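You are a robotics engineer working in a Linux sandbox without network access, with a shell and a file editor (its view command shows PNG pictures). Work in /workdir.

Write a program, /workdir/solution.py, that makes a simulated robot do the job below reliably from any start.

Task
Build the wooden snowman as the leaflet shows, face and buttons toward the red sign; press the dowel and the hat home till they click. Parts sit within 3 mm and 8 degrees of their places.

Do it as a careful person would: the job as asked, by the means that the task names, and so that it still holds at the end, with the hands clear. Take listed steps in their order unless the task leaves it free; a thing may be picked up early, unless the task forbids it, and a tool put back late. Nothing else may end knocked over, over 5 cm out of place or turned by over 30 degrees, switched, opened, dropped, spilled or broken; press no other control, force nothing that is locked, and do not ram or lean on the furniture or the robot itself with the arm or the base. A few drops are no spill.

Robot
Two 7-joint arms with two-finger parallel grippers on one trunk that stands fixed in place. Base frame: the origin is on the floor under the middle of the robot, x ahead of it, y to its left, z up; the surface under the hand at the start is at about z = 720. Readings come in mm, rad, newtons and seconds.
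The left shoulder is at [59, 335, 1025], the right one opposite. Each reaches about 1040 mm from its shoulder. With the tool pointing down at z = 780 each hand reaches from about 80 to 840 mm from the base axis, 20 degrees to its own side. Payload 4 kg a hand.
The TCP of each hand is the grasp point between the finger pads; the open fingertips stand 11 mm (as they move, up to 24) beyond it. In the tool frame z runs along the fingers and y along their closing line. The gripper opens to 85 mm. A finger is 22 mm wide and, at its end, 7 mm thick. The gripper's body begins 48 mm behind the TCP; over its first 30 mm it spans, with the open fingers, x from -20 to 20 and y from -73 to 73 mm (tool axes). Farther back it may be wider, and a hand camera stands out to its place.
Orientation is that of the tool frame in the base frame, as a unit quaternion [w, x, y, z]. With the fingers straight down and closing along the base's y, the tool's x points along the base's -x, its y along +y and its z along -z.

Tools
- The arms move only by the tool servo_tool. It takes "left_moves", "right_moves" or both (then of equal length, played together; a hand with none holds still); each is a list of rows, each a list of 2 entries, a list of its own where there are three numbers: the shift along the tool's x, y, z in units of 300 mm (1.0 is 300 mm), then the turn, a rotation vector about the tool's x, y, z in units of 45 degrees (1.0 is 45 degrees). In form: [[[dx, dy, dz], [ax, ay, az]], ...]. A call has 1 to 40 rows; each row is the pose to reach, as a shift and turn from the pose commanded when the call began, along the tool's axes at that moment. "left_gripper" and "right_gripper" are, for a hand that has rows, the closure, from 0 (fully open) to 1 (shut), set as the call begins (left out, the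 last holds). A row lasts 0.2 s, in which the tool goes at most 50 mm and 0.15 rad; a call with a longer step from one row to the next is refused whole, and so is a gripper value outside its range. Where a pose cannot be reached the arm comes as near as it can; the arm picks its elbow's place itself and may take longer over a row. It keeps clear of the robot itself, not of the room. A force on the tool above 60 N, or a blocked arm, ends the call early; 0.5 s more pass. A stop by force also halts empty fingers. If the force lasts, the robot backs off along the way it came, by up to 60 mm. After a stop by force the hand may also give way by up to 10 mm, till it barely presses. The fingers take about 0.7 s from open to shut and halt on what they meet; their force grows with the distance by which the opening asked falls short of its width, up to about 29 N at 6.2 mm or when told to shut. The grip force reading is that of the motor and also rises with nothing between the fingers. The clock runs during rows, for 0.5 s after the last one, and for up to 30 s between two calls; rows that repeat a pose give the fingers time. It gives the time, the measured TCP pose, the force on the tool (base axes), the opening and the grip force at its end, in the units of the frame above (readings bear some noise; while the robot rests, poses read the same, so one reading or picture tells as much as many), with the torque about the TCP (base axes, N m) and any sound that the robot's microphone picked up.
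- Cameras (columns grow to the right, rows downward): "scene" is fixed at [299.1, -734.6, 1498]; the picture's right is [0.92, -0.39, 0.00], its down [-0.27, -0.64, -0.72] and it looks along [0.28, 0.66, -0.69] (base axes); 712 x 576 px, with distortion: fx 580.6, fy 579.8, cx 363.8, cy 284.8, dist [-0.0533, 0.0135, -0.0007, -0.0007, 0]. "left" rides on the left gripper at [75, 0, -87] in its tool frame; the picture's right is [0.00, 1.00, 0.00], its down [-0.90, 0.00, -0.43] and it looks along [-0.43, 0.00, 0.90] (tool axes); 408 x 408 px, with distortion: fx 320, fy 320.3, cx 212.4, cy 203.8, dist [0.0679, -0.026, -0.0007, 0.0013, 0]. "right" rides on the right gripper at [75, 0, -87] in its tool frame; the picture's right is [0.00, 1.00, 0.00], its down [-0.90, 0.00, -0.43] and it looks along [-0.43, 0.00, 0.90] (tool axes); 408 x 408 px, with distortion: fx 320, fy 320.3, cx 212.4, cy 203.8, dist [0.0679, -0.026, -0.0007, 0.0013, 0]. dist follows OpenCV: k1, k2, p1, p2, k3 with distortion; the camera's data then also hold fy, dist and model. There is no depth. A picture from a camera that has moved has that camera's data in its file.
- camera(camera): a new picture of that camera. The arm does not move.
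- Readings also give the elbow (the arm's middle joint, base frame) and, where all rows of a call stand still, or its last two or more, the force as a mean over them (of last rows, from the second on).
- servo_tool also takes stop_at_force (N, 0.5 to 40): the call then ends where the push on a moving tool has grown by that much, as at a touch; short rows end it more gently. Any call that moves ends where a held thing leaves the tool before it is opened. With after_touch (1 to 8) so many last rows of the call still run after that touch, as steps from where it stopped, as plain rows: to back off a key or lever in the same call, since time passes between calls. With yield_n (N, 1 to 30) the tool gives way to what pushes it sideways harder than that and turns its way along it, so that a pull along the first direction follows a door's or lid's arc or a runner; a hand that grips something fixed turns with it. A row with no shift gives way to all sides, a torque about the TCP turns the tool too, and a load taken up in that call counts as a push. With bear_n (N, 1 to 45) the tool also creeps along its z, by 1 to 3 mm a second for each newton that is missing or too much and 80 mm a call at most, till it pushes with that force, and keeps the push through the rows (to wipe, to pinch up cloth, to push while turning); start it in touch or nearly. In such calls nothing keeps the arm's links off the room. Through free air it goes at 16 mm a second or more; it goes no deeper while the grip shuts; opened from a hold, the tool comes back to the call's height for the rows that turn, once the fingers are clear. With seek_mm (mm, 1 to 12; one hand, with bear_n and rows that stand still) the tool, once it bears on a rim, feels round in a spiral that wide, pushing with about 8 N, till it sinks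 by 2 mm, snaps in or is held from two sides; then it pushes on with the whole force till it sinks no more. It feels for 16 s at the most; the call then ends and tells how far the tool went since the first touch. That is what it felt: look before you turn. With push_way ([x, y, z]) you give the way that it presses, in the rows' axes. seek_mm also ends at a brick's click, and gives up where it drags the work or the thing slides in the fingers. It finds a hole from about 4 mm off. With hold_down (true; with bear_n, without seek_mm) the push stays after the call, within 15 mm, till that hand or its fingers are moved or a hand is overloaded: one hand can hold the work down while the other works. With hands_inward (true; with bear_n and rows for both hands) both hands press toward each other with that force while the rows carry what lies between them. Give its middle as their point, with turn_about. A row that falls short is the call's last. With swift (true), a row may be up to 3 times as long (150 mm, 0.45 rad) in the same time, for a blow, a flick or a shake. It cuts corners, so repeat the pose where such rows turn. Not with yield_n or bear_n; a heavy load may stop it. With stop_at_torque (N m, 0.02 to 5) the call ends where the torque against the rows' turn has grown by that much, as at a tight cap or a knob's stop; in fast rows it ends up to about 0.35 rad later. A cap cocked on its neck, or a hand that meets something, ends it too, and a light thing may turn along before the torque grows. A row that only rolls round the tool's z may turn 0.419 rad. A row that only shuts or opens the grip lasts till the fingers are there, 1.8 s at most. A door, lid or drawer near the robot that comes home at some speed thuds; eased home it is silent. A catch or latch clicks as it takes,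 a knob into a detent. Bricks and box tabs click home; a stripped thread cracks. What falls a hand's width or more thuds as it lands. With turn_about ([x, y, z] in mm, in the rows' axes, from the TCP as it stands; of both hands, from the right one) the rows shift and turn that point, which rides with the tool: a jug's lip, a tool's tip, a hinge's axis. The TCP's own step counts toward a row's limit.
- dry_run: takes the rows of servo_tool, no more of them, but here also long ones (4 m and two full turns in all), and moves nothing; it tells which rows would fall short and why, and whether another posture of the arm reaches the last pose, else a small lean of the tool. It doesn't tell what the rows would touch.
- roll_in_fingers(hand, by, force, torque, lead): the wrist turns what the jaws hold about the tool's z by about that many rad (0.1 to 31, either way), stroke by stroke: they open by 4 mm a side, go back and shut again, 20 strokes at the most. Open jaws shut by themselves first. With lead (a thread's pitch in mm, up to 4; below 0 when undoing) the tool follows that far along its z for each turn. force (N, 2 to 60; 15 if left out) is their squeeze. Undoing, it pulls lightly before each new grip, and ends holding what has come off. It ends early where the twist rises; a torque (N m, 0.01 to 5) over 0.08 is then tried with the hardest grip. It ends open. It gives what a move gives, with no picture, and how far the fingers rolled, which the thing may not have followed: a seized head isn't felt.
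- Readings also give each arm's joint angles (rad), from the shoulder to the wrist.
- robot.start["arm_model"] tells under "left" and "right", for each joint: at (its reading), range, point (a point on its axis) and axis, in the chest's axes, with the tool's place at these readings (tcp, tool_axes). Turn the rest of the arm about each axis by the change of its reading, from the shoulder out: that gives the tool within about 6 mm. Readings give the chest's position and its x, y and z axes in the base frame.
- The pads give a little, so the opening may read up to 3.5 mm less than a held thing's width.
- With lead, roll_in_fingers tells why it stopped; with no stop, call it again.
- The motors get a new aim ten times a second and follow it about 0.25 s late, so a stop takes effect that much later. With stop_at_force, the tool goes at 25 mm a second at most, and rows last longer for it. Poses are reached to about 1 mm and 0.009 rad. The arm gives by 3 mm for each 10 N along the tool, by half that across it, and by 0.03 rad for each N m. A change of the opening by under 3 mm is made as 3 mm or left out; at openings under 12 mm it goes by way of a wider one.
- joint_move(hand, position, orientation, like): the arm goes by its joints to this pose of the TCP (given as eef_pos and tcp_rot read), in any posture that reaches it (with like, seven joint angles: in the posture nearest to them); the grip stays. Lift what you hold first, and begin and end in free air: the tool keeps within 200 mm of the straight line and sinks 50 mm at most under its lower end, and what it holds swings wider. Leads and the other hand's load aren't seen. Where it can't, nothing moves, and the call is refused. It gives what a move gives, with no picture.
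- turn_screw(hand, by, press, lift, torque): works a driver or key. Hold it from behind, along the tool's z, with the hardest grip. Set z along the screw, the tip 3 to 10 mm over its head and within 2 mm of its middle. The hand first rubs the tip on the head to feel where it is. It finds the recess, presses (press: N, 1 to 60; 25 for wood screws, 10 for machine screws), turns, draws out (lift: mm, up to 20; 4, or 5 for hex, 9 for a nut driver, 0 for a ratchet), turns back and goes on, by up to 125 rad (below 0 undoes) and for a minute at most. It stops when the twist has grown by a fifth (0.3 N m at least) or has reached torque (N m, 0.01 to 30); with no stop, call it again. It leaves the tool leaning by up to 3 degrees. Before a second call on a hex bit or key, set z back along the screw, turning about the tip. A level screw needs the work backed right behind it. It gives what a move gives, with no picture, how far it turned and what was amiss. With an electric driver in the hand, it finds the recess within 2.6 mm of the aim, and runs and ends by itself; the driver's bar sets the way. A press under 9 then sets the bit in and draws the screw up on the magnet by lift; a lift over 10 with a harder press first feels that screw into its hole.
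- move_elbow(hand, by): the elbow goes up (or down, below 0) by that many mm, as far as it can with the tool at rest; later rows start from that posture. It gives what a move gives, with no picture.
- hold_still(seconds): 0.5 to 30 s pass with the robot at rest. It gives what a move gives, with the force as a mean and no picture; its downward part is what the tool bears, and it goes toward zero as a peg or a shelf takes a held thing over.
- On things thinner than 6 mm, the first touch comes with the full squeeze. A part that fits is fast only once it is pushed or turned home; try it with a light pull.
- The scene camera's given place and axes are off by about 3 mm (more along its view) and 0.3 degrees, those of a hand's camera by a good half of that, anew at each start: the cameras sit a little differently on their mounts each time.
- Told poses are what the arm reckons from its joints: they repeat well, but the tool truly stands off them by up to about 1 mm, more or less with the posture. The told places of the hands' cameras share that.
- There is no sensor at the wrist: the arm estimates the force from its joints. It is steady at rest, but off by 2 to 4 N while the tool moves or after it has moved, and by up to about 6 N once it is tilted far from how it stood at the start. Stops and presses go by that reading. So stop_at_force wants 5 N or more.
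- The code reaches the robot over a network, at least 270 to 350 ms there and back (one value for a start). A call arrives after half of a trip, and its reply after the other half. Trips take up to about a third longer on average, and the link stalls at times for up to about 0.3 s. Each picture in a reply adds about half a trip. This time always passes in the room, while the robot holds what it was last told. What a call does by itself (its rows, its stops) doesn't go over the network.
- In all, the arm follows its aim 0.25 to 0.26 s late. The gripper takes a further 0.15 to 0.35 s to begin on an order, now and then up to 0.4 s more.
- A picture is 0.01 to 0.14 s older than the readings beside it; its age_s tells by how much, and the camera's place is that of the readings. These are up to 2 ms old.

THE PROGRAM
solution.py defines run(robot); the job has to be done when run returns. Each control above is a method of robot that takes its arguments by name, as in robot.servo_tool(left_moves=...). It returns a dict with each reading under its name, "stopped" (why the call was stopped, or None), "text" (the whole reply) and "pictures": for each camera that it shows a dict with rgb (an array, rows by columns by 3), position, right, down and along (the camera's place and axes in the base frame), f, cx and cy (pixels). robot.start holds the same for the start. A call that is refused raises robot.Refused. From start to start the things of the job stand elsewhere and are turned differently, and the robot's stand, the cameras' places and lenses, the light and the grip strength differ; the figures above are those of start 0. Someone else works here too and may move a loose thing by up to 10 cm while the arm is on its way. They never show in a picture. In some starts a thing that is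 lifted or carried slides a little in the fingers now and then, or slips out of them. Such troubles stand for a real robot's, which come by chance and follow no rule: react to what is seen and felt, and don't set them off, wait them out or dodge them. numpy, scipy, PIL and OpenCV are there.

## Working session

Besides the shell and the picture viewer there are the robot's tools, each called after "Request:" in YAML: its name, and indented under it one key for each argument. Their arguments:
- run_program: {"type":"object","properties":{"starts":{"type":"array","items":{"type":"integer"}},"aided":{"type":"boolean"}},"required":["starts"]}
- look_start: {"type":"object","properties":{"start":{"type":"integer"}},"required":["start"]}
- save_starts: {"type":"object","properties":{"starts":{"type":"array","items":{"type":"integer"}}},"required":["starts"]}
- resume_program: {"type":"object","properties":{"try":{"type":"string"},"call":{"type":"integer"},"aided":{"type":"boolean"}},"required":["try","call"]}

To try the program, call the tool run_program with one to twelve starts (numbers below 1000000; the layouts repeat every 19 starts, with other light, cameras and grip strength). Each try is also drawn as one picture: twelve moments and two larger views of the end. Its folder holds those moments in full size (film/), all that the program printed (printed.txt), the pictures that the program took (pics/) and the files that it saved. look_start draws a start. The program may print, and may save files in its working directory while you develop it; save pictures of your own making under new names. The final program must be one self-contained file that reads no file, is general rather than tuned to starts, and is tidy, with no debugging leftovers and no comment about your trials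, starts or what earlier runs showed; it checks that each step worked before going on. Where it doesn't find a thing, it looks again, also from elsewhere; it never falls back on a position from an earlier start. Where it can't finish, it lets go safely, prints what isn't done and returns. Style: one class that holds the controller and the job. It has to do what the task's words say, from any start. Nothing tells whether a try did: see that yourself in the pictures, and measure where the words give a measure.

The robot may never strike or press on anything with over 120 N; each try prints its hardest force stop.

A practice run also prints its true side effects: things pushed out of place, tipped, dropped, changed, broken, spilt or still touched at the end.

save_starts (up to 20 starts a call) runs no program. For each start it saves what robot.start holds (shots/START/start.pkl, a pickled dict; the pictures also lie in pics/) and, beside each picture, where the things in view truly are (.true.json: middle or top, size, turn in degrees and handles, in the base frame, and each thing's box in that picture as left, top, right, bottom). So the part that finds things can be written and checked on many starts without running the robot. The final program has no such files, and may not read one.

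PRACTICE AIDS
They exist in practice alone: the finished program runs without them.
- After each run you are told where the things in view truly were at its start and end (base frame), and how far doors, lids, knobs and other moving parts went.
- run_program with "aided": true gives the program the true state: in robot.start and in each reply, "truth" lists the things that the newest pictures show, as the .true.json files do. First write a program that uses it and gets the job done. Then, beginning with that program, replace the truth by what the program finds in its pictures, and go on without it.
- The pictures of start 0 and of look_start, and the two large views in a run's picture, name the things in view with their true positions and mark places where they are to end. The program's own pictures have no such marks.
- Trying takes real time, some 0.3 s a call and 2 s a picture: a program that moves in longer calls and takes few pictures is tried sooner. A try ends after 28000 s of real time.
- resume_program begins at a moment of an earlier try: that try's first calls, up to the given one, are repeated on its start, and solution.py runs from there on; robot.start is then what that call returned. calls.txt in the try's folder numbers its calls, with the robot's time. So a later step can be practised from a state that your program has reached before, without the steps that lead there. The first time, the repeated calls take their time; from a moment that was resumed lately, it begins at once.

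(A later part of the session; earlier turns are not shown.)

```bash
cd /workdir && ls src dev && wc -l src/*.py && cat src/a_geometry.py src/b_parts.py
```

```text
dev:
_state.py
base.py
base2.py
build.sh
calls.py
camlib.py
e1.py
e2.py
e3.py
e4.py
e5.py
e6.py
fits.py
hook.py
lib.py
mont.py
rep.py
show.py
src_backup_031
state.py
t_cal.py
t_cal2.py
t_col.py
t_crown.py
t_det.py
t_fit.py
t_kin.py
t_mount.py
t_plan.py
t_s.py
t_soft.py
t_steady.py
tr.sh
x1.py
x2.py
x3.py
x4.py
x5.py
x6.py
x7.py

src:
a_geometry.py
b_parts.py
c_vision.py
e_motion.py
f_look.py
g_job.py
  231 src/a_geometry.py
  181 src/b_parts.py
  386 src/c_vision.py
  243 src/e_motion.py
  196 src/f_look.py
  483 src/g_job.py
 1720 total
"""Builds the wooden snowman of the leaflet with two arms and their hand cameras.

Lengths are in mm and angles in degrees, joint angles apart. A pose is a 4 x 4 matrix in the base frame.
Every part has its z along its bore or peg and goes home along its -z; its x is the snowman's front.
"""
import contextlib
import itertools
import math
from types import SimpleNamespace as Record

import cv2
import numpy as np
from scipy.spatial.transform import Rotation

HANDS = ('left', 'right')
OTHER = {'left': 'right', 'right': 'left'}
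SIDE = {'left': 1, 'right': -1}
X, Y, Z = np.eye(3)


# ---------------------------------------------------------------- poses

def pose(at=(0, 0, 0), axes=np.eye(3)):
    result = np.eye(4)
    result[:3, :3], result[:3, 3] = axes, at
    return result


def turn(vector):
    """The pose of a turn by a rotation vector."""
    return pose(axes=Rotation.from_rotvec(vector, degrees=True).as_matrix())


def turn_of(frame):
    return Rotation.from_matrix(frame[..., :3, :3]).as_rotvec(degrees=True)


def place(frame):
    return frame[..., :3, 3]


def inverse(frame):
    return pose(-frame[:3, :3].T @ place(frame), frame[:3, :3].T)


def carried(frame, points):
    """Points given in a frame, or in each of several, as seen from outside it."""
    return points @ np.swapaxes(frame[..., :3, :3], -1, -2) + place(frame)[..., None, :]


def moved(frame, by):
    return pose(by) @ frame


def turned(frame, vector, about=None):
    about = place(frame) if about is None else about
    return pose(about) @ turn(vector) @ pose(-about) @ frame


def norm(vector):
    return np.linalg.norm(vector, axis=-1)


def unit(vector):
    return vector / (norm(vector)[..., None] + 1e-12)


def wrapped(angle):
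    return (angle + 180) % 360 - 180


def bearing(vector):
    return math.degrees(math.atan2(vector[1], vector[0]))


def heading(azimuth, elevation=0):
    a, e = math.radians(azimuth), math.radians(elevation)
    return np.array([math.cos(a) * math.cos(e), math.sin(a) * math.cos(e), math.sin(e)])


def swing(start, end):
    """The rotation vector of the shortest turn from one direction to another."""
    axis = np.cross(start, end)
    return unit(axis) * math.degrees(math.atan2(norm(axis), start @ end))


def along(at, z_axis, x_near=X):
    """The pose at a point with this z axis and its x axis as near as can be to x_near."""
    z_axis = unit(np.asarray(z_axis, float))
    y_axis = np.cross(z_axis, x_near)
    y_axis = unit(y_axis if norm(y_axis) > 1e-6 else np.cross(z_axis, Y))
    return pose(at, np.column_stack([np.cross(y_axis, z_axis), y_axis, z_axis]))


def line(start, end, step, laps=0):
    """Tool poses on a straight way, in steps that one row can make, with so many added rolls about the fingers."""
    lean = swing(start[:3, 2], end[:3, 2])
    roll = turn_of(inverse(turned(start, lean)) @ end)[2] + 360 * laps
    shift = place(end) - place(start)
    count = max(1, math.ceil(norm(shift) / step), math.ceil(math.hypot(norm(lean), roll) / min(8, 1 + step / 3)))
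    return [moved(turned(start, lean * k), shift * k) @ turn(Z * roll * k) for k in np.arange(1, count + 1) / count]


def viewpoint(target, distance, axes, rise=8):
    """The tool pose with these axes whose camera has a point so far off, so many degrees over the picture's middle."""
    ray = turn(Y * rise)[:3, :3] @ CAMERA_WAY
    return pose(target - axes @ (CAMERA_AT + ray * distance), axes)


DOWN = turn(Y * 180)


def tool(at, azimuth=0, tilt=0, roll=0):
    """A tool pose whose fingers lean toward an azimuth; its camera is below at roll 0 and on top at 180."""
    return pose(at) @ turn(Z * azimuth) @ turn(Y * -tilt) @ DOWN @ turn(Z * roll)


# ---------------------------------------------------------------- arm and gripper

FULL_OPENING = 85.0
CAMERA_AT = np.array([75.0, 0, -87])
CAMERA_WAY = unit(np.array([-0.43, 0, 0.903]))
EASY_JOINTS = np.array([-0.3, 0.55, -0.65, 1.45, 0.35, 1.33, 0])


def arm_of(model, chest):
    axes = unit(np.array(model['axis']) @ chest[:3, :3].T)
    cross = np.array([np.cross(np.eye(3), axis) for axis in axes])
    at_tool = chest @ pose(model['tcp'], Rotation.from_matrix(np.array(model['tool_axes']).T).as_matrix())
    return Record(zero=np.array(model['at']), limits=np.array(model['range']), axes=axes, cross=cross,
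                  points=carried(chest, np.array(model['point'])), tool=at_tool)


def forward(arm, joints):
    """The tool's pose, and a point on each joint's axis with its direction, for one posture or many."""
    batch = joints.shape[:-1]
    rotation, offset = np.broadcast_to(np.eye(3), batch + (3, 3)), np.zeros(batch + (3,))
    points, axes = np.empty(batch + (7, 3)), np.empty(batch + (7, 3))
    for i in range(7):
        points[..., i, :] = rotation @ arm.points[i] + offset
        axes[..., i, :] = rotation @ arm.axes[i]
        angle = (joints[..., i] - arm.zero[i])[..., None, None]
        cross = arm.cross[i]
        rotation = rotation @ (np.eye(3) + np.sin(angle) * cross + (1 - np.cos(angle)) * (cross @ cross))
        offset = points[..., i, :] - rotation @ arm.points[i]
    frame = np.zeros(batch + (4, 4))
    frame[..., :3, :3], frame[..., :3, 3], frame[..., 3, 3] = rotation, offset, 1
    return frame @ arm.tool, points, axes


def jacobian(frame, points, axes, length):
    levers = np.cross(axes, place(frame)[..., None, :] - points) / length
    return np.swapaxes(np.concatenate([levers, axes], -1), -1, -2)


def joint_step(arm, joints, goal, pull=0.0):
    """The least change of the joints toward a pose, drawn toward an easy posture by pull; and the miss."""
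    frame, points, axes = forward(arm, joints)
    rotation = goal[..., :3, :3] @ np.swapaxes(frame[..., :3, :3], -1, -2)
    miss = np.concatenate([(place(goal) - place(frame)) / 300, np.radians(turn_of(rotation))], -1)
    jac = jacobian(frame, points, axes, 300)
    flipped = np.swapaxes(jac, -1, -2)
    solver = flipped @ np.linalg.inv(jac @ flipped + 1e-4 * np.eye(6))
    drift = (pull * (EASY_JOINTS - joints) * [1, 1, 1, 1, 0.2, 1, 0])[..., None]
    change = (solver @ (miss[..., None] - jac @ drift) + drift)[..., 0]
    return change * np.minimum(1, 0.3 / (abs(change).max(-1, keepdims=True) + 1e-9)), norm(miss)


def joint_room(arm, joints):
    """How far the nearest joint is from its limit, the straight elbow counting as one."""
    room = np.minimum(joints - arm.limits[:, 0], arm.limits[:, 1] - joints).min(-1)
    return np.minimum(room, joints[..., 3] - 0.3)


def cramp(room):
    """The cost of working with so little room for the joints."""
    return 200 * np.maximum(0.4 - room, 0)


def postures(arm, goals):
    """An easy posture for each of the tool poses, and the room that its joints have (below 0: out of reach)."""
    goals = np.array(goals)
    joints = np.tile(EASY_JOINTS, (len(goals), 1))
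    for _ in range(12):
        frame = forward(arm, joints)[0]
        roll = turn_of(np.swapaxes(frame[:, :3, :3], 1, 2) @ goals[:, :3, :3])[:, 2]
        joints[:, 6] += np.radians(roll) * np.sign(arm.axes[6] @ arm.tool[:3, 2])
        joints += joint_step(arm, joints, goals)[0]
    for pull in [0.25] * 25 + [0] * 5:
        change, miss = joint_step(arm, joints, goals, pull)
        joints += change
    joints = np.radians(wrapped(np.degrees(joints)))
    return joints, np.where(miss < 2e-3, joint_room(arm, joints), -1)


def followed(arm, joints, path):
    """The postures by which the servo follows a path, or None where it cannot."""
    result = []
    for goal in path:
        for _ in range(3):
            change, miss = joint_step(arm, joints, goal)
            joints = joints + change
        if miss > 5e-3 or joint_room(arm, joints) < 0.03:
            return None
        result.append(joints)
    return np.array(result)


def fingertip(opening):
    """How far the fingertips stand beyond the TCP."""
    return math.sqrt(57.5 ** 2 - (opening / 2 - 5.7) ** 2) - 32.8


def gripper_balls(opening):
    """Balls (x, y, z, radius) in the tool frame that cover the fingers, the gripper, its camera and the wrist."""
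    tip, half = fingertip(opening), opening / 2
    balls = [(0, 0, -69, 20), (0, 0, -110, 42), (0, 0, -150, 46), (-45, 0, -115, 16), (75, 0, -87, 22),
             (55, 0, -108, 16), (0, 0, -200, 46), (0, 0, -250, 46), (0, 0, -305, 52)]
    for side in (1, -1):
        balls += [(x, side * (half + 3.5), tip - back, 3.5) for x in (-7.5, 0, 7.5) for back in (3.5, 14, 25)]
        balls += [(0, side * (half + 13), tip - 44, 14), (0, side * (half / 2 + 26), -42, 18),
                  (0, side * (50 + half / 10), -62, 20), (0, side * 25, -69, 20), (45, side * 22, -162, 27)]
    return np.array(balls)


def arm_balls(arm, joints, in_tool):
    """The balls that cover the hand, with what it holds, and the forearm in each posture."""
    frame, points, _ = forward(arm, joints)
    share = np.linspace(0.15, 1, 6)[:, None]
    forearm = points[..., 5:6, :] * (1 - share) + points[..., 3:4, :] * share
    return np.concatenate([carried(frame, in_tool[:, :3]), forearm], -2), np.r_[in_tool[:, 3], [52] * len(share)]


# ---------------------------------------------------------------- the kit's parts

RING = np.array([heading(a) for a in np.arange(0, 360, 7.5)])
TABLE, BOARD, LEAFLET_SLANT = 720.0, 726.0, 26.0
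ARM_ELEVATION, TAILS = 25.0, -145.0
SIGN_AT = pose((44, 0, 17))


def lathe(*profile):
    """Points of a convex body of revolution with these (z, radius) rings."""
    return np.concatenate([RING * radius + Z * z for z, radius in profile])


def rod(radius, start, end, chamfer):
    return lathe((start, radius - chamfer), (start + chamfer, radius), (end - chamfer, radius),
                 (end, radius - chamfer))


def box(frame, *half):
    return carried(frame, np.array(list(itertools.product((-1, 1), repeat=3))) * half)


def mark(at, normal, radius):
    """A round dark place on a surface: a hole or a dot of paint."""
    return Record(frame=along(at, normal), radius=radius)


def dot(ball_radius, azimuth, elevation, radius):
    way = heading(azimuth, elevation)
    return mark(way * math.sqrt(ball_radius ** 2 - radius ** 2), way, radius)


def bore(half, radius):
    return [mark(Z * half, Z, radius), mark(-Z * half, -Z, radius)]


def shape(colour, radius, half, solids, marks=(), **traits):
    """A part's model. girth bounds it about its axis; raised is its middle's height on its rest; a soft part is
    held at a width, a round one may sit at any turn about its axis, and a reversible one either way up."""
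    usual = dict(girth=radius, width=2 * radius, raised=None, soft=False, round=False, reversible=False,
                 shown=(-math.inf, math.inf))
    return Record(colour=colour, radius=radius, half=half, solids=solids, marks=marks, **{**usual, **traits})


def ball(radius, half, dots):
    rings = [(z, math.sqrt(radius ** 2 - z ** 2)) for z in half * np.sin(np.linspace(-1, 1, 17)) / math.sin(1)]
    return shape('white', radius, half, [lathe(*rings)], bore(half, 5.65) + [dot(radius, *spot) for spot in dots],
                 round=not dots, reversible=not dots)


def twig():
    branches = [carried(along(Z * 19, (0, side * 10.5, 8)), rod(1.9, 0, 13.2, 0.4)) for side in (1, -1)]
    return shape('brown', 3.25, 32, [rod(3.25, -32.3, 31.3, 0.8)] + branches, girth=11, raised=16)


def scarf():
    ring = lathe(*[(4 * math.sin(a), 20 * math.cos(a)) for a in np.linspace(-1.3, 1.3, 11)])
    tails = [box(turn(Z * (TAILS + a)) @ pose(X * 22), 8, 3.5, 2) for a in (13, -13)]
    return shape('red', 20, 4, [ring] + tails, bore(4, 5.5), soft=True, width=36.5)


def cut(part, low, high):
    """The stretch of a part that shows between two places on its axis."""
    solids = [np.clip(solid, (-math.inf, -math.inf, low), (math.inf, math.inf, high)) for solid in part.solids]
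    return Record(**{**vars(part), 'solids': solids, 'shown': (low + 0.1, high - 0.1)})


def squashed(part, way, width):
    """A soft part as it looks when it is squeezed to a width along a direction of its own."""
    squeeze = pose(axes=np.eye(3) + (width / (2 * part.radius) - 1) * np.outer(way, way))
    return Record(**{**vars(part), 'solids': [carried(squeeze, solid) for solid in part.solids],
                     'marks': [Record(frame=squeeze @ spot.frame, radius=spot.radius) for spot in part.marks]})


PARTS = {
    'stand': shape('wood', 52, 10, [lathe((10, 50.5))], [mark(Z * 10, Z, 5.2)]),
    'sign': shape('red', 7, 7, [box(pose(), 1.5, 24, 7)], girth=24),
    'dowel': shape('wood', 4.85, 78, [rod(4.85, -78, 78, 1)], round=True, reversible=True),
    'large ball': ball(28, 23, []),
    'buttoned ball': ball(23, 19, [(90, ARM_ELEVATION, 3.7), (-90, ARM_ELEVATION, 3.7),
                                   (0, 24, 2.5), (0, 0, 2.5), (0, -24, 2.5)]),
    'scarf': scarf(),
    'head': ball(19, 16, [(0, 0, 3.5), (24, 25, 2.0), (-24, 25, 2.0), (37, -20, 1.3), (-37, -20, 1.3),
                          (19, -32, 1.3), (-19, -32, 1.3), (0, -35, 1.3)]),
    'brim': shape('dark', 23, 2.5, [rod(23, -2.5, 2.5, 0.5)], bore(2.5, 6), raised=11.5, round=True, reversible=True),
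    'crown': shape('dark', 14.8, 13, [rod(14.5, -13, 13, 1), rod(14.8, -13, -6, 0.2)], round=True),
    'nose': shape('orange', 5.5, 20, [lathe((-8.3, 5.5), (4.5, 5.5), (20.5, 1.5)), rod(3.2, -19.4, -7, 0.8)], raised=16),
    'left twig': twig(),
    'right twig': twig(),
}
STANDING_DOWEL, DOWEL_TOP = cut(PARTS['dowel'], -48, 80), cut(PARTS['dowel'], 58, 80)

# The leaflet's steps: the height of each stacked part over the stand's middle, and for each plugged part its host,
# the direction of its socket and how far its middle lies from the host's.
STACKED = {'dowel': 74, 'large ball': 33, 'buttoned ball': 75, 'scarf': 98, 'head': 118, 'brim': 136.5, 'crown': 152}
PLUGGED = {'nose': ('head', heading(0), 27), 'left twig': ('buttoned ball', heading(-90, ARM_ELEVATION), 38.5),
           'right twig': ('buttoned ball', heading(90, ARM_ELEVATION), 38.5)}
STEPS = [*STACKED, *PLUGGED]
HOSTS = {**dict.fromkeys(STACKED, 'dowel'), 'dowel': 'stand', **{name: entry[0] for name, entry in PLUGGED.items()}}
PRESSED, TWIGS = ('dowel', 'crown'), ('left twig', 'right twig')
SOCKET_DEPTH = 13.0

# What the kit's parts rest on at first, as upright cylinders on the board: radius and height.
RESTS = {'dowel': (12.5, 30), 'brim': (18, 9), 'nose': (19, 16), 'left twig': (27, 16), 'right twig': (27, 16)}


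def distance_from(part, frame, points):
    """How far points lie outside the cylinder, or the ball, that holds a part."""
    local = (points - place(frame)) @ frame[:3, :3]
    gap = np.hypot(np.maximum(norm(local[..., :2]) - part.girth, 0), np.maximum(abs(local[..., 2]) - part.half, 0))
    return np.maximum(gap, norm(local) - part.radius) if part.colour == 'white' else gap


def balls_of(part, frame):
    """Balls (x, y, z, radius) that cover a part."""
    size = min(part.girth, part.half)
    centres = RING[::6] * (part.girth - size) if part.girth > part.half else \
        np.outer(np.linspace(-1, 1, 9) * (part.half - size), Z)
    return np.column_stack([carried(frame, centres), np.full(len(centres), size)])


def solids_of(part, frame):
    return [carried(frame, solid) for solid in part.solids]


def underside(part, frame):
    """The height of a part's lowest point."""
    return min(solid[:, 2].min() for solid in solids_of(part, frame))


def restings(name):
    """The ways in which a part may rest over the origin, the usual one first: (model, poses)."""
    part = PARTS[name]
    standing = [pose(Z * (BOARD + part.half))]

    def lying(height, yaws):
        return [along(Z * (BOARD + height), heading(yaw), Z) for yaw in yaws]
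    if name in PLUGGED:
        return [(part, lying(height, range(0, 360, 10))) for height in (part.raised, part.radius)]
    return {'dowel': [(STANDING_DOWEL, standing), (part, lying(part.radius, range(0, 180, 4)))],
            'scarf': [(part, [standing[0] @ turn(Z * yaw) for yaw in range(0, 360, 15)])],
            'brim': [(part, [pose(Z * (BOARD + PARTS['brim'].raised))]), (part, standing)],
            'crown': [(part, standing), (part, lying(part.radius, range(0, 180, 15)))]}.get(name, [(part, standing)])


def righted(name, frame):
    """Of the poses in which a part looks the same, the one whose z, or for a plugged part whose x, is most up."""
    if name == 'nose' or name in ('dowel', 'crown') and abs(frame[2, 2]) < 0.5:
        return along(place(frame), frame[:3, 2], Z)
    if name in PLUGGED:
        return frame if frame[2, 0] > 0 else frame @ turn(Z * 180)
    if frame[2, 2] < 0 and (PARTS[name].reversible or name == 'scarf'):
        return frame @ turn(heading(TAILS) * 180)
    return frame


def holds(name, on_rest):
    """The ways to take a part: (pose of the fingertips' middle in its frame, how far short of it they may stay, cost).

    A plugged part is taken with a corner of the fingertips between the posts of its rest. The nose shoots out of
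    a grip on its cone, so it goes into the head only from the board, where the pads can lie flat on its thick end."""
    def by_corner(at, below, tilt, roll, azimuth=0):
        return along((-below, 0, at), X, -Z) @ tool((0, 0, 0), azimuth, tilt, roll) @ pose(X * (11 if roll else -11))
    if name == 'nose':
        flat = [] if on_rest else [(by_corner(19.5, 4.5, tilt, 0), 1.5, 5 - tilt) for tilt in (0, 5)]
        return flat + [(by_corner(-6, 4.5, 45, roll, azimuth), 1.5, 20) for roll in (0, 180) for azimuth in (0, 180)]
    if name in TWIGS:
        return [(by_corner(6.3 - 3.5 * math.tan(math.radians(tilt)), 3.5, tilt, 180), 2.5, abs(tilt - 62))
                for tilt in (57, 62, 66)] + [(by_corner(4, 3.5, 0, roll), 2.5, 20) for roll in (0, 180)]
    azimuths, aside = range(0, 360, 15), 5 if name in ('scarf', 'brim') else 0
    ways = [(0, tilt, 10) for tilt in range(0, 181, 15)]
    if name == 'scarf':
        azimuths = [TAILS + a + b for a in (0, 180) for b in range(-30, 31, 10)]
        ways = [(0, tilt, 10) for tilt in (0, 5, 10, 15)]
    elif name == 'dowel':
        ways = [(66, tilt, 10) for tilt in (0, 15, 30)] + [(-20, 60, 16), (-20, 75, 13), (-20, 90, 10)]
    return [(tool(Z * at, azimuth, tilt, roll) @ pose((np.sign(tilt) * (aside if roll else -aside), 0, 12)), spare,
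             0.3 * min(tilt, 180 - tilt) + 10 * (roll == 0))
            for azimuth in azimuths for at, tilt, spare in ways for roll in (180, 0)]
```

```bash
cd /workdir && cat src/c_vision.py
```

```text
# ---------------------------------------------------------------- seeing

MOUNT = pose(CAMERA_AT, np.column_stack([Y, np.cross(CAMERA_WAY, Y), CAMERA_WAY]))
BOARD_BLUE = np.array([71.0, 102.0, 141.5])
FLOOR_PLAN = np.stack(np.broadcast_arrays(np.arange(300, 1000, 3.0), np.arange(-700, 700, 3.0)[:, None], 0), -1)


def project(view, points):
    local = (points - place(view.camera)) @ view.camera[:3, :3]
    x, y = np.moveaxis(local[..., :2] / np.maximum(local[..., 2:], 1), -1, 0)
    k1, k2, p1, p2, k3 = view.dist
    r = np.minimum(x * x + y * y, 2)
    radial = 1 + r * (k1 + r * (k2 + r * k3))
    bent = np.stack([x * radial + 2 * p1 * x * y + p2 * (r + 2 * x * x),
                     y * radial + p1 * (r + 2 * y * y) + 2 * p2 * x * y], -1)
    return bent * view.focal + view.centre


def rays(view, pixels):
    ideal = (np.asarray(pixels, float).reshape(-1, 1, 2) - view.centre) / view.focal
    flat = cv2.undistortPoints(ideal, np.eye(3), view.dist).reshape(-1, 2)
    return unit(np.column_stack([flat, np.ones(len(flat))]) @ view.camera[:3, :3].T)


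def on_level(view, pixels, height):
    """Where the rays through some pixels meet a level plane."""
    ways, eye = rays(view, pixels), place(view.camera)
    return eye + ways * ((height - eye[2]) / np.minimum(ways[:, 2:], -1e-3))


def sample(image, pixels):
    grid = pixels.astype(np.float32).reshape(len(pixels), -1, 2)
    return cv2.remap(image, grid, None, cv2.INTER_LINEAR).reshape(pixels.shape[:-1] + image.shape[2:])


def covered(view, solids, grow):
    """A view in which what these solids hide is marked as unseen."""
    free = view.free.copy()
    for solid in solids:
        if ((solid - place(view.camera)) @ view.camera[:3, 2]).min() > 5:
            hull = cv2.convexHull(project(view, solid).round().astype(np.int32))
            cv2.fillConvexPoly(free, hull, 0)
            cv2.polylines(free, [hull], True, 0, 2 * grow)
    return Record(**{**vars(view), 'free': free})


def finger_solids(opening):
    tip, half = fingertip(opening), opening / 2
    return [solid for side in (1, -1) for solid in (
        box(pose((0, side * (half + 3.7), tip - 19)), 11.2, 3.9, 19.2),
        box(pose((0, side * (half + 14), tip - 48)), 14, 14, 16))]


def balance(rgb, gains):
    """Gains that give the project board its own blue; the ones so far where too little of it shows.

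    Without any so far, the board is taken to be what is bluest."""
    colours = cv2.resize(rgb, (102, 102), interpolation=cv2.INTER_AREA).reshape(-1, 3).astype(float)
    so_far = colours * (1 if gains is None else gains)
    blueness = so_far[:, 2] / (so_far[:, 0] + 8)
    blue = colours[blueness > (0.85 * np.percentile(blueness, 92) if gains is None else 1.45)]
    if len(blue) < 0.08 * len(colours):
        return gains
    return BOARD_BLUE / np.median(blue[blue.sum(1) >= np.median(blue.sum(1))], axis=0)


def make_view(picture, hand, at_tool, mount, opening, gains):
    view = Record(hand=hand, tool=at_tool, camera=at_tool @ mount, dist=np.array(picture['dist'], float),
                  focal=np.array([picture['f'], picture['fy']]), centre=np.array([picture['cx'], picture['cy']]),
                  image=(picture['rgb'] * gains).astype(np.float32), maps={})
    view.free = np.pad(np.ones(np.array(view.image.shape[:2]) - 6, np.float32), 3)
    return covered(view, [carried(at_tool, solid) for solid in finger_solids(opening)], 4)


def ramp(values, none, full):
    return np.clip((values - none) / (full - none), 0, 1)


def likeness(view, colour):
    """How much each pixel has a colour, from 0 to 1."""
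    if not view.maps:
        r, g, b = np.moveaxis(cv2.GaussianBlur(view.image, (0, 0), 0.7), -1, 0)
        light = (r + g + b) / 3
        warm, rosy, sallow = np.array([r - b, r - g, g - b]) / (3 * light + 30)
        plain = ramp(abs(warm + 0.015), 0.09, 0.06)
        view.maps.update({
            'light': light,
            'white': plain * ramp(light, 85, 125),
            'paper': plain * ramp(light, 60, 80),
            'dark': ramp(light, 90, 72) * ramp(abs(warm + 0.02), 0.13, 0.09),
            'red': ramp(rosy, 0.08, 0.16) * ramp(sallow, 0.085, 0.055),
            'orange': ramp(warm, 0.1, 0.2) * ramp(rosy, 0.08, 0.13) * ramp(sallow, 0.03, 0.07),
            'brown': ramp(rosy, -0.01, 0.04) * ramp(rosy, 0.22, 0.17) * ramp(light, 130, 105),
            'wood': ramp(warm, -0.02, 0.07) * ramp(light, 60, 90) * ramp(rosy, 0.14, 0.1),
            'green': ramp(-rosy, 0.04, 0.1) * ramp(sallow, 0.0, 0.05),
            'blue': ramp(-warm, 0.1, 0.16)})
    return view.maps[colour]


def outline(part, frame, view):
    """Points of a part that lie on its outline or on a mark's rim in a view, with their normals there."""
    points, normals, kinds = [], [], []
    hulls = []
    for solid in part.solids:
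        pixels = project(view, carried(frame, solid)).astype(np.float32)
        order = cv2.convexHull(pixels, returnPoints=False)[:, 0]
        hulls.append((solid[np.r_[order, order[0]]], pixels[np.r_[order, order[0]]]))
    for corners, pixels in hulls:
        run = np.r_[0, np.cumsum(norm(np.diff(pixels, axis=0)) + 1e-6)]
        stops = np.arange(0, run[-1], max(2.0, run[-1] / 240))
        edge = np.searchsorted(run, stops, 'right') - 1
        share = ((stops - run[edge]) / np.diff(run)[edge])[:, None]
        way = pixels[edge + 1] - pixels[edge]
        there = pixels[edge] + way * share
        on_part = corners[edge] * (1 - share) + corners[edge + 1] * share
        keep = (on_part[:, 2] > part.shown[0]) & (on_part[:, 2] < part.shown[1])
        for _, other in hulls:
            if other is not pixels:
                keep &= [cv2.pointPolygonTest(other, (float(u), float(v)), True) < -1.5 for u, v in there]
        points.append(on_part[keep])
        normals.append(unit(way[:, ::-1] * [1, -1])[keep])
        kinds.append(np.zeros(keep.sum()))
    for spot in part.marks:
        where = frame @ spot.frame
        if where[:3, 2] @ unit(place(view.camera) - place(where)) > 0.3:
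            rim = carried(spot.frame, RING[::max(1, round(5 / spot.radius))] * spot.radius)
            pixels = project(view, carried(frame, rim))
            way = np.roll(pixels, 1, 0) - np.roll(pixels, -1, 0)
            points.append(rim)
            normals.append(unit(way[:, ::-1] * [1, -1]))
            kinds.append(np.ones(len(rim)))
    return np.concatenate(points), np.concatenate(normals), np.concatenate(kinds) > 0


def edges(part, frame, view, reach):
    """The picture's edges within some pixels of the part's outline."""
    points, normals, is_mark = outline(part, frame, view)
    pixels = project(view, carried(frame, points))
    seen = sample(view.free, pixels) > 0.99
    points, normals, is_mark, pixels = points[seen], normals[seen], is_mark[seen], pixels[seen]
    if not len(points):
        return Record(view=view, points=points, normals=normals, is_mark=is_mark, pixels=pixels, tried=0)
    steps = np.arange(-reach - 1.5, reach + 1.6, 0.5)
    lines = pixels[:, None] + normals[:, None] * steps[:, None]
    sideways = normals[:, None, ::-1] * [0.8, -0.8]
    colours = sum(sample(view.image, lines + sideways * k) for k in (-1, 0, 1)) / 3
    change = colours[:, 4:] - colours[:, :-4]
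    strength = np.where(is_mark[:, None], np.maximum(change.sum(-1), 0) / math.sqrt(3), norm(change))
    offsets = steps[2:-2]
    peaks = (strength[:, 1:-1] >= strength[:, :-2]) & (strength[:, 1:-1] > strength[:, 2:])
    merit = peaks * np.sqrt(strength[:, 1:-1]) * np.exp(-0.5 * (offsets[1:-1] / reach) ** 2)
    own = sample(likeness(view, part.colour), lines)
    merit *= 0.25 + np.where(is_mark[:, None], 0, np.maximum(own[:, :-6] - own[:, 6:], 0))
    best, rows = merit.argmax(1) + 1, np.arange(len(points))
    before, top, after = (strength[rows, best + k] for k in (-1, 0, 1))
    offset = offsets[best] + 0.25 * (after - before) / np.maximum(2 * top - before - after, 1e-3)
    good = (merit.max(1) > 0) & (top > 9)
    return Record(view=view, points=points[good], normals=normals[good], is_mark=is_mark[good],
                  pixels=(pixels + normals * offset[:, None])[good], tried=len(points))


def misses(found, frame):
    """By how many pixels the edges lie outside the outline of a part at this pose."""
    return ((found.pixels - project(found.view, carried(frame, found.points))) * found.normals).sum(-1)


def nudged(frame, change, axes):
    return moved(turned(frame, axes @ change[3:6]), axes @ change[:3])


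def solve(residuals, spread, start, scale):
    """Robust least squares; each unknown is expected at zero within its spread."""
    values = np.array(start, float)
    free = np.flatnonzero(spread)
    for _ in range(3):
        now = residuals(values)
        slopes = np.column_stack([(residuals(values + 0.01 * np.eye(len(values))[i]) - now) / 0.01 for i in free])
        weighted = slopes.T / (1 + (now / scale) ** 2) ** 2
        prior = 1 / spread[free] ** 2
        values[free] -= np.linalg.solve(weighted @ slopes + np.diag(prior), weighted @ now + prior * values[free])
    return values


def fit(part, frame, views, spread, axes=np.eye(3), reaches=(9, 6, 4, 2.5, 1.5)):
    """The pose near a guess at which a part's outline meets the edges, and the share of the outline that does.

    spread tells how far the guess may be off: three shifts and three turns, along the given axes."""
    spread, change = np.r_[spread, 0.5, 0.6], np.zeros(8)
    for reach in reaches:
        found = [edges(part, nudged(frame, change, axes), view, reach) for view in views]
        if sum(len(f.points) for f in found) < 12:
            return frame, 0.0

        def residuals(values):
            trial = nudged(frame, values, axes)
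            return np.concatenate([misses(f, trial) - np.where(f.is_mark, values[7], values[6]) for f in found])
        weight = min(1, 40 * len(views) / sum(len(f.points) for f in found))
        change = solve(residuals, spread * math.sqrt(weight), change, reach * 0.7)
    return nudged(frame, change, axes), (abs(residuals(change)) < 1).sum() / sum(f.tried for f in found)


def window(image, corner, size):
    """A cut of an image that is zero beyond its border."""
    return cv2.warpAffine(image, np.float32([[1, 0, -corner[0]], [0, 1, -corner[1]]]), tuple(int(n) for n in size))


def match(part, frame, view, reach, level=True):
    """Slides a part's silhouette by up to so many pixels to where its colour lies inside and not around it.

    Gives how well it fits there (None where too little of it shows) and the pose, shifted on its level or
    else across the line of sight."""
    eye = place(view.camera)
    solids = solids_of(part, frame)[:1 if part.colour == 'orange' else None]
    if min(((solid - eye) @ view.camera[:3, 2]).min() for solid in solids) < 30:
        return None, frame
    pixels = [project(view, solid) for solid in solids]
    band = max(3, round(4 * view.focal[0] / norm(place(frame) - eye)))
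    corner = np.floor(np.concatenate(pixels).min(0)) - band - 2
    size = (np.concatenate(pixels).max(0) - corner + band + 3).astype(int)
    inside = np.zeros(size[::-1], np.float32)
    for hull in pixels:
        cv2.fillConvexPoly(inside, cv2.convexHull(((hull - corner) * 16).astype(np.int32)), 1, shift=4)
    around = cv2.dilate(inside, cv2.getStructuringElement(cv2.MORPH_ELLIPSE, (2 * band + 1,) * 2)) - inside
    free = window(view.free, corner - reach, size + 2 * reach)
    colour = window(likeness(view, part.colour), corner - reach, size + 2 * reach) * free
    seen = [cv2.matchTemplate(free, kernel, cv2.TM_CCORR) for kernel in (inside, around)]
    within, without = (cv2.matchTemplate(colour, kernel, cv2.TM_CCORR) / (area + 1)
                       for kernel, area in zip((inside, around), seen))
    shown = np.minimum(seen[0] / inside.sum(), seen[1] / around.sum() * 1.3)
    scores = (within - without) * ramp(shown, 0.1, 0.5)
    row, column = np.unravel_index(scores.argmax(), scores.shape)
    if shown[row, column] < 0.3:
        return None, frame
    pixel = project(view, place(frame)) + [column - reach, row - reach]
    at = on_level(view, pixel, place(frame)[2]) if level else eye + rays(view, pixel) * norm(place(frame) - eye)
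    return float(scores[row, column]), pose(at[0], frame[:3, :3])


def patches(part, view, height, count=6):
    """The places on a level where a view shows a patch of a part's colour and breadth."""
    depth = (place(view.camera)[2] - height) / max(0.5, -view.camera[2, 2])
    breadth = max(3.0, 2 * part.radius * view.focal[0] / depth)
    colour = likeness(view, part.colour) * view.free
    stands_out = cv2.GaussianBlur(colour, (0, 0), breadth / 4) - 1.3 * cv2.GaussianBlur(colour, (0, 0), breadth * 0.8)
    spacing = int(min(max(breadth, part.half * view.focal[0] / depth), 40)) | 1
    rows, columns = np.nonzero((stands_out >= cv2.dilate(stands_out, np.ones((spacing, spacing)))) & (stands_out > 0.04))
    order = np.argsort(-stands_out[rows, columns])[:count]
    return on_level(view, np.column_stack([columns, rows])[order], height) if len(order) else []


def agreement(part, frame, views):
    """How well some views agree that a part lies at this pose."""
    scores = [score for score, _ in (match(part, frame, view, 2) for view in views) if score is not None]
    return (sum(scores) + max(scores)) / (len(scores) + 1) if scores else 0.0


def sightings(part, attitudes, views):
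    """Where a part may lie in one of its attitudes: (score, pose), the likeliest first."""
    found = []
    for view in views:
        for at in patches(part, view, np.mean([place(frame)[2] for frame in attitudes])):
            reach = int(0.7 * max(part.half, part.radius) * view.focal[0] / norm(at - place(view.camera)))
            pixel = project(view, at)
            tries = [match(part, pose(on_level(view, pixel, place(frame)[2])[0], frame[:3, :3]), view, reach)
                     for frame in attitudes]
            score, frame = max(tries, key=lambda entry: entry[0] or 0)
            if (score or 0) > 0.3:
                frame = match(part, frame, view, 6)[1]
                found.append((agreement(part, frame, views), frame))
    kept = []
    for score, frame in sorted(found, key=lambda entry: -entry[0]):
        if all(norm((place(frame) - place(other))[:2]) > 20 for _, other in kept):
            kept.append((score, frame))
    return kept


def mark_scores(part, frames, views):
    """For each pose of a ball, how much of its holes and dots falls on dark places of the pictures."""
    scores = np.zeros(len(frames))
    for view in views:
        eye, light = place(view.camera), likeness(view, 'light')
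        scale = view.focal[0] / norm(place(frames[0]) - eye)
        kernel = cv2.getStructuringElement(cv2.MORPH_ELLIPSE, (int(14 * scale) | 1,) * 2)
        dark = cv2.GaussianBlur(1 - light / (cv2.morphologyEx(light, cv2.MORPH_CLOSE, kernel) + 1), (0, 0), 0.4 * scale)
        evidence = (np.minimum(dark, 0.6) - 0.15) * view.free
        for spot in part.marks:
            points = carried(frames @ spot.frame, np.vstack([np.zeros(3), RING[::12] * 0.55 * spot.radius]))
            facing = ((frames[:, :3, :3] @ spot.frame[:3, 2]) * unit(eye - points[:, 0])).sum(-1)
            scores += sample(evidence, project(view, points)).mean(-1) * ramp(facing, 0.12, 0.45) * min(spot.radius, 3.5)
    return scores


def likeliest_turn(part, frame, views, upright):
    """The pose of a ball that its holes and dots tell, and by how much it beats all that differ from it."""
    steps = np.arange(0 if upright else 900) + 0.5
    ways = [heading(a, e) for a, e in zip(steps * 137.508, np.degrees(np.arcsin(steps / 450 - 1)))]
    axes = np.array([along(place(frame), way) for way in [Z, -Z] + ways])
    bored = Record(marks=part.marks[:2])
    axes = axes[np.union1d([0, 1], np.argsort(-mark_scores(bored, axes, views))[:24])]
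    frames = (axes[:, None] @ np.array([turn(Z * yaw) for yaw in range(0, 360, 360 if part.round else 4)])).reshape(-1, 4, 4)
    scores = mark_scores(part, frames, views) + 0.4 * (abs(frames[:, 2, 2]) > 0.999)
    best = frames[scores.argmax()]
    alike = abs(frames[:, :3, 2] @ best[:3, 2]) > 0.9 if part.round else norm(turn_of(inverse(best) @ frames)) < 25
    return best, scores.max() - scores[~alike].max(initial=-9 if upright else 0)


def banded(frame, views):
    """The crown's pose with the green band at its lower end."""
    def green(end):
        band = carried(frame, RING * PARTS['crown'].radius + Z * end * 10)
        outward = RING @ frame[:3, :3].T
        return sum((sample(likeness(view, 'green') * view.free, project(view, band))
                    * ((outward * unit(place(view.camera) - band)).sum(-1) > 0.2)).sum() for view in views)
    return frame if green(-1) >= green(1) else frame @ turn(X * 180)


def crossing(points, views):
    """The point nearest to the lines of sight through one point for each view."""
    across = [np.eye(3) - np.outer(way, way) for way in (unit(p - place(view.camera)) for p, view in zip(points, views))]
    weights = np.array(across) + 1e-3 * np.eye(3)
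    return np.linalg.solve(weights.sum(0), sum(weight @ point for weight, point in zip(weights, points)))


def recognised(part, guesses, views, spread, reach=30):
    """The best fit of a part that sets out from some guesses at its pose: (pose, share of its outline seen)."""
    tries = []
    for guess in guesses:
        found = [(view, *match(part, guess, view, reach)) for view in views]
        found = [(view, score, place(frame)) for view, score, frame in found if score is not None]
        if found:
            seen, scores, points = zip(*found)
            tries.append((np.mean(scores), pose(crossing(points, seen), guess[:3, :3])))
    starts = [frame for score, frame in sorted(tries, key=lambda entry: -entry[0])[:3] if score > 0.3]
    if len(guesses) == 1:
        starts += guesses
    return max([fit(part, frame, views, spread) for frame in starts], key=lambda entry: entry[1], default=(guesses[0], 0))


def fitted_mount(views, stands):
    """The camera's mount, and the stand's place, at which the stand lies alike in all views."""
    found = [edges(PARTS['stand'], stand, view, 1.5) for view, stand in zip(views, stands)]
    middle = pose((*place(np.mean(stands, 0))[:2], BOARD + PARTS['stand'].half))

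    def residuals(values):
        result = []
        for f, stand in zip(found, stands):
            f.view.camera = f.view.tool @ MOUNT @ nudged(pose(), values, np.eye(3))
            gaps = misses(f, pose(place(middle) + values[6:9], stand[:3, :3])) - np.where(f.is_mark, values[10], values[9])
            result.append(gaps * np.where(f.is_mark, 0.25, 0.15))
        return np.concatenate(result)
    values = solve(residuals, np.array([1.6, 1.6, 2.5, 0.17, 0.17, 0.17, 9, 9, 0.2, 0.3, 0.6]), np.zeros(11), 10)
    return MOUNT @ nudged(pose(), values, np.eye(3)), place(middle) + values[6:9]


def from_above(views, colour, height):
    """Where on the floor plan the views show a colour at this height."""
    pixels = [project(view, FLOOR_PLAN + Z * height) for view in views]
    shown = sum(sample(likeness(view, colour) * view.free, at) for view, at in zip(views, pixels))
    return (shown > 0.5 * sum(sample(view.free, at) for view, at in zip(views, pixels)) + 0.1).astype(np.uint8)


def board_in(views):
    """The corners of the project board, or None if it is unseen."""
    blue = cv2.morphologyEx(from_above(views, 'blue', BOARD), cv2.MORPH_OPEN, np.ones((9, 9)))
    points = FLOOR_PLAN[blue > 0][:, :2].astype(np.float32)
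    return cv2.boxPoints(cv2.minAreaRect(points)) if len(points) > 1000 else None


def leaflet_in(views):
    """The pose of the leaflet's sheet: at the middle of its foot, x into it, z up along it. None if unseen."""
    xs, ys = FLOOR_PLAN[0, :, 0], FLOOR_PLAN[:, 0, 1]
    paper = cv2.morphologyEx(from_above(views, 'paper', TABLE) * (xs > 500), cv2.MORPH_OPEN, np.ones((4, 4)))
    count, labels, stats, _ = cv2.connectedComponentsWithStats(cv2.dilate(paper, np.ones((21, 1))))
    if count < 2 or stats[1:, cv2.CC_STAT_HEIGHT].max() < 80:
        return None
    sheet = (labels == 1 + stats[1:, cv2.CC_STAT_HEIGHT].argmax()) & (paper > 0)
    y, x = ys[sheet.any(1)], xs[sheet.argmax(1)][sheet.any(1)]
    slants = np.radians(np.arange(-20, 20.1, 0.5))
    depths = x - np.tan(slants)[:, None] * y
    votes = (abs(depths[:, :, None] - depths[:, None]) < 4).sum(-1)
    best, anchor = np.unravel_index(votes.argmax(), votes.shape)
    middle = np.mean(np.percentile(y[abs(depths[best] - depths[best, anchor]) < 6], [1, 99]))
    foot = (depths[best, anchor] + math.tan(slants[best]) * middle - 4, middle, TABLE)
    return pose(foot) @ turn(Z * -math.degrees(slants[best])) @ turn(Y * LEAFLET_SLANT)
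```

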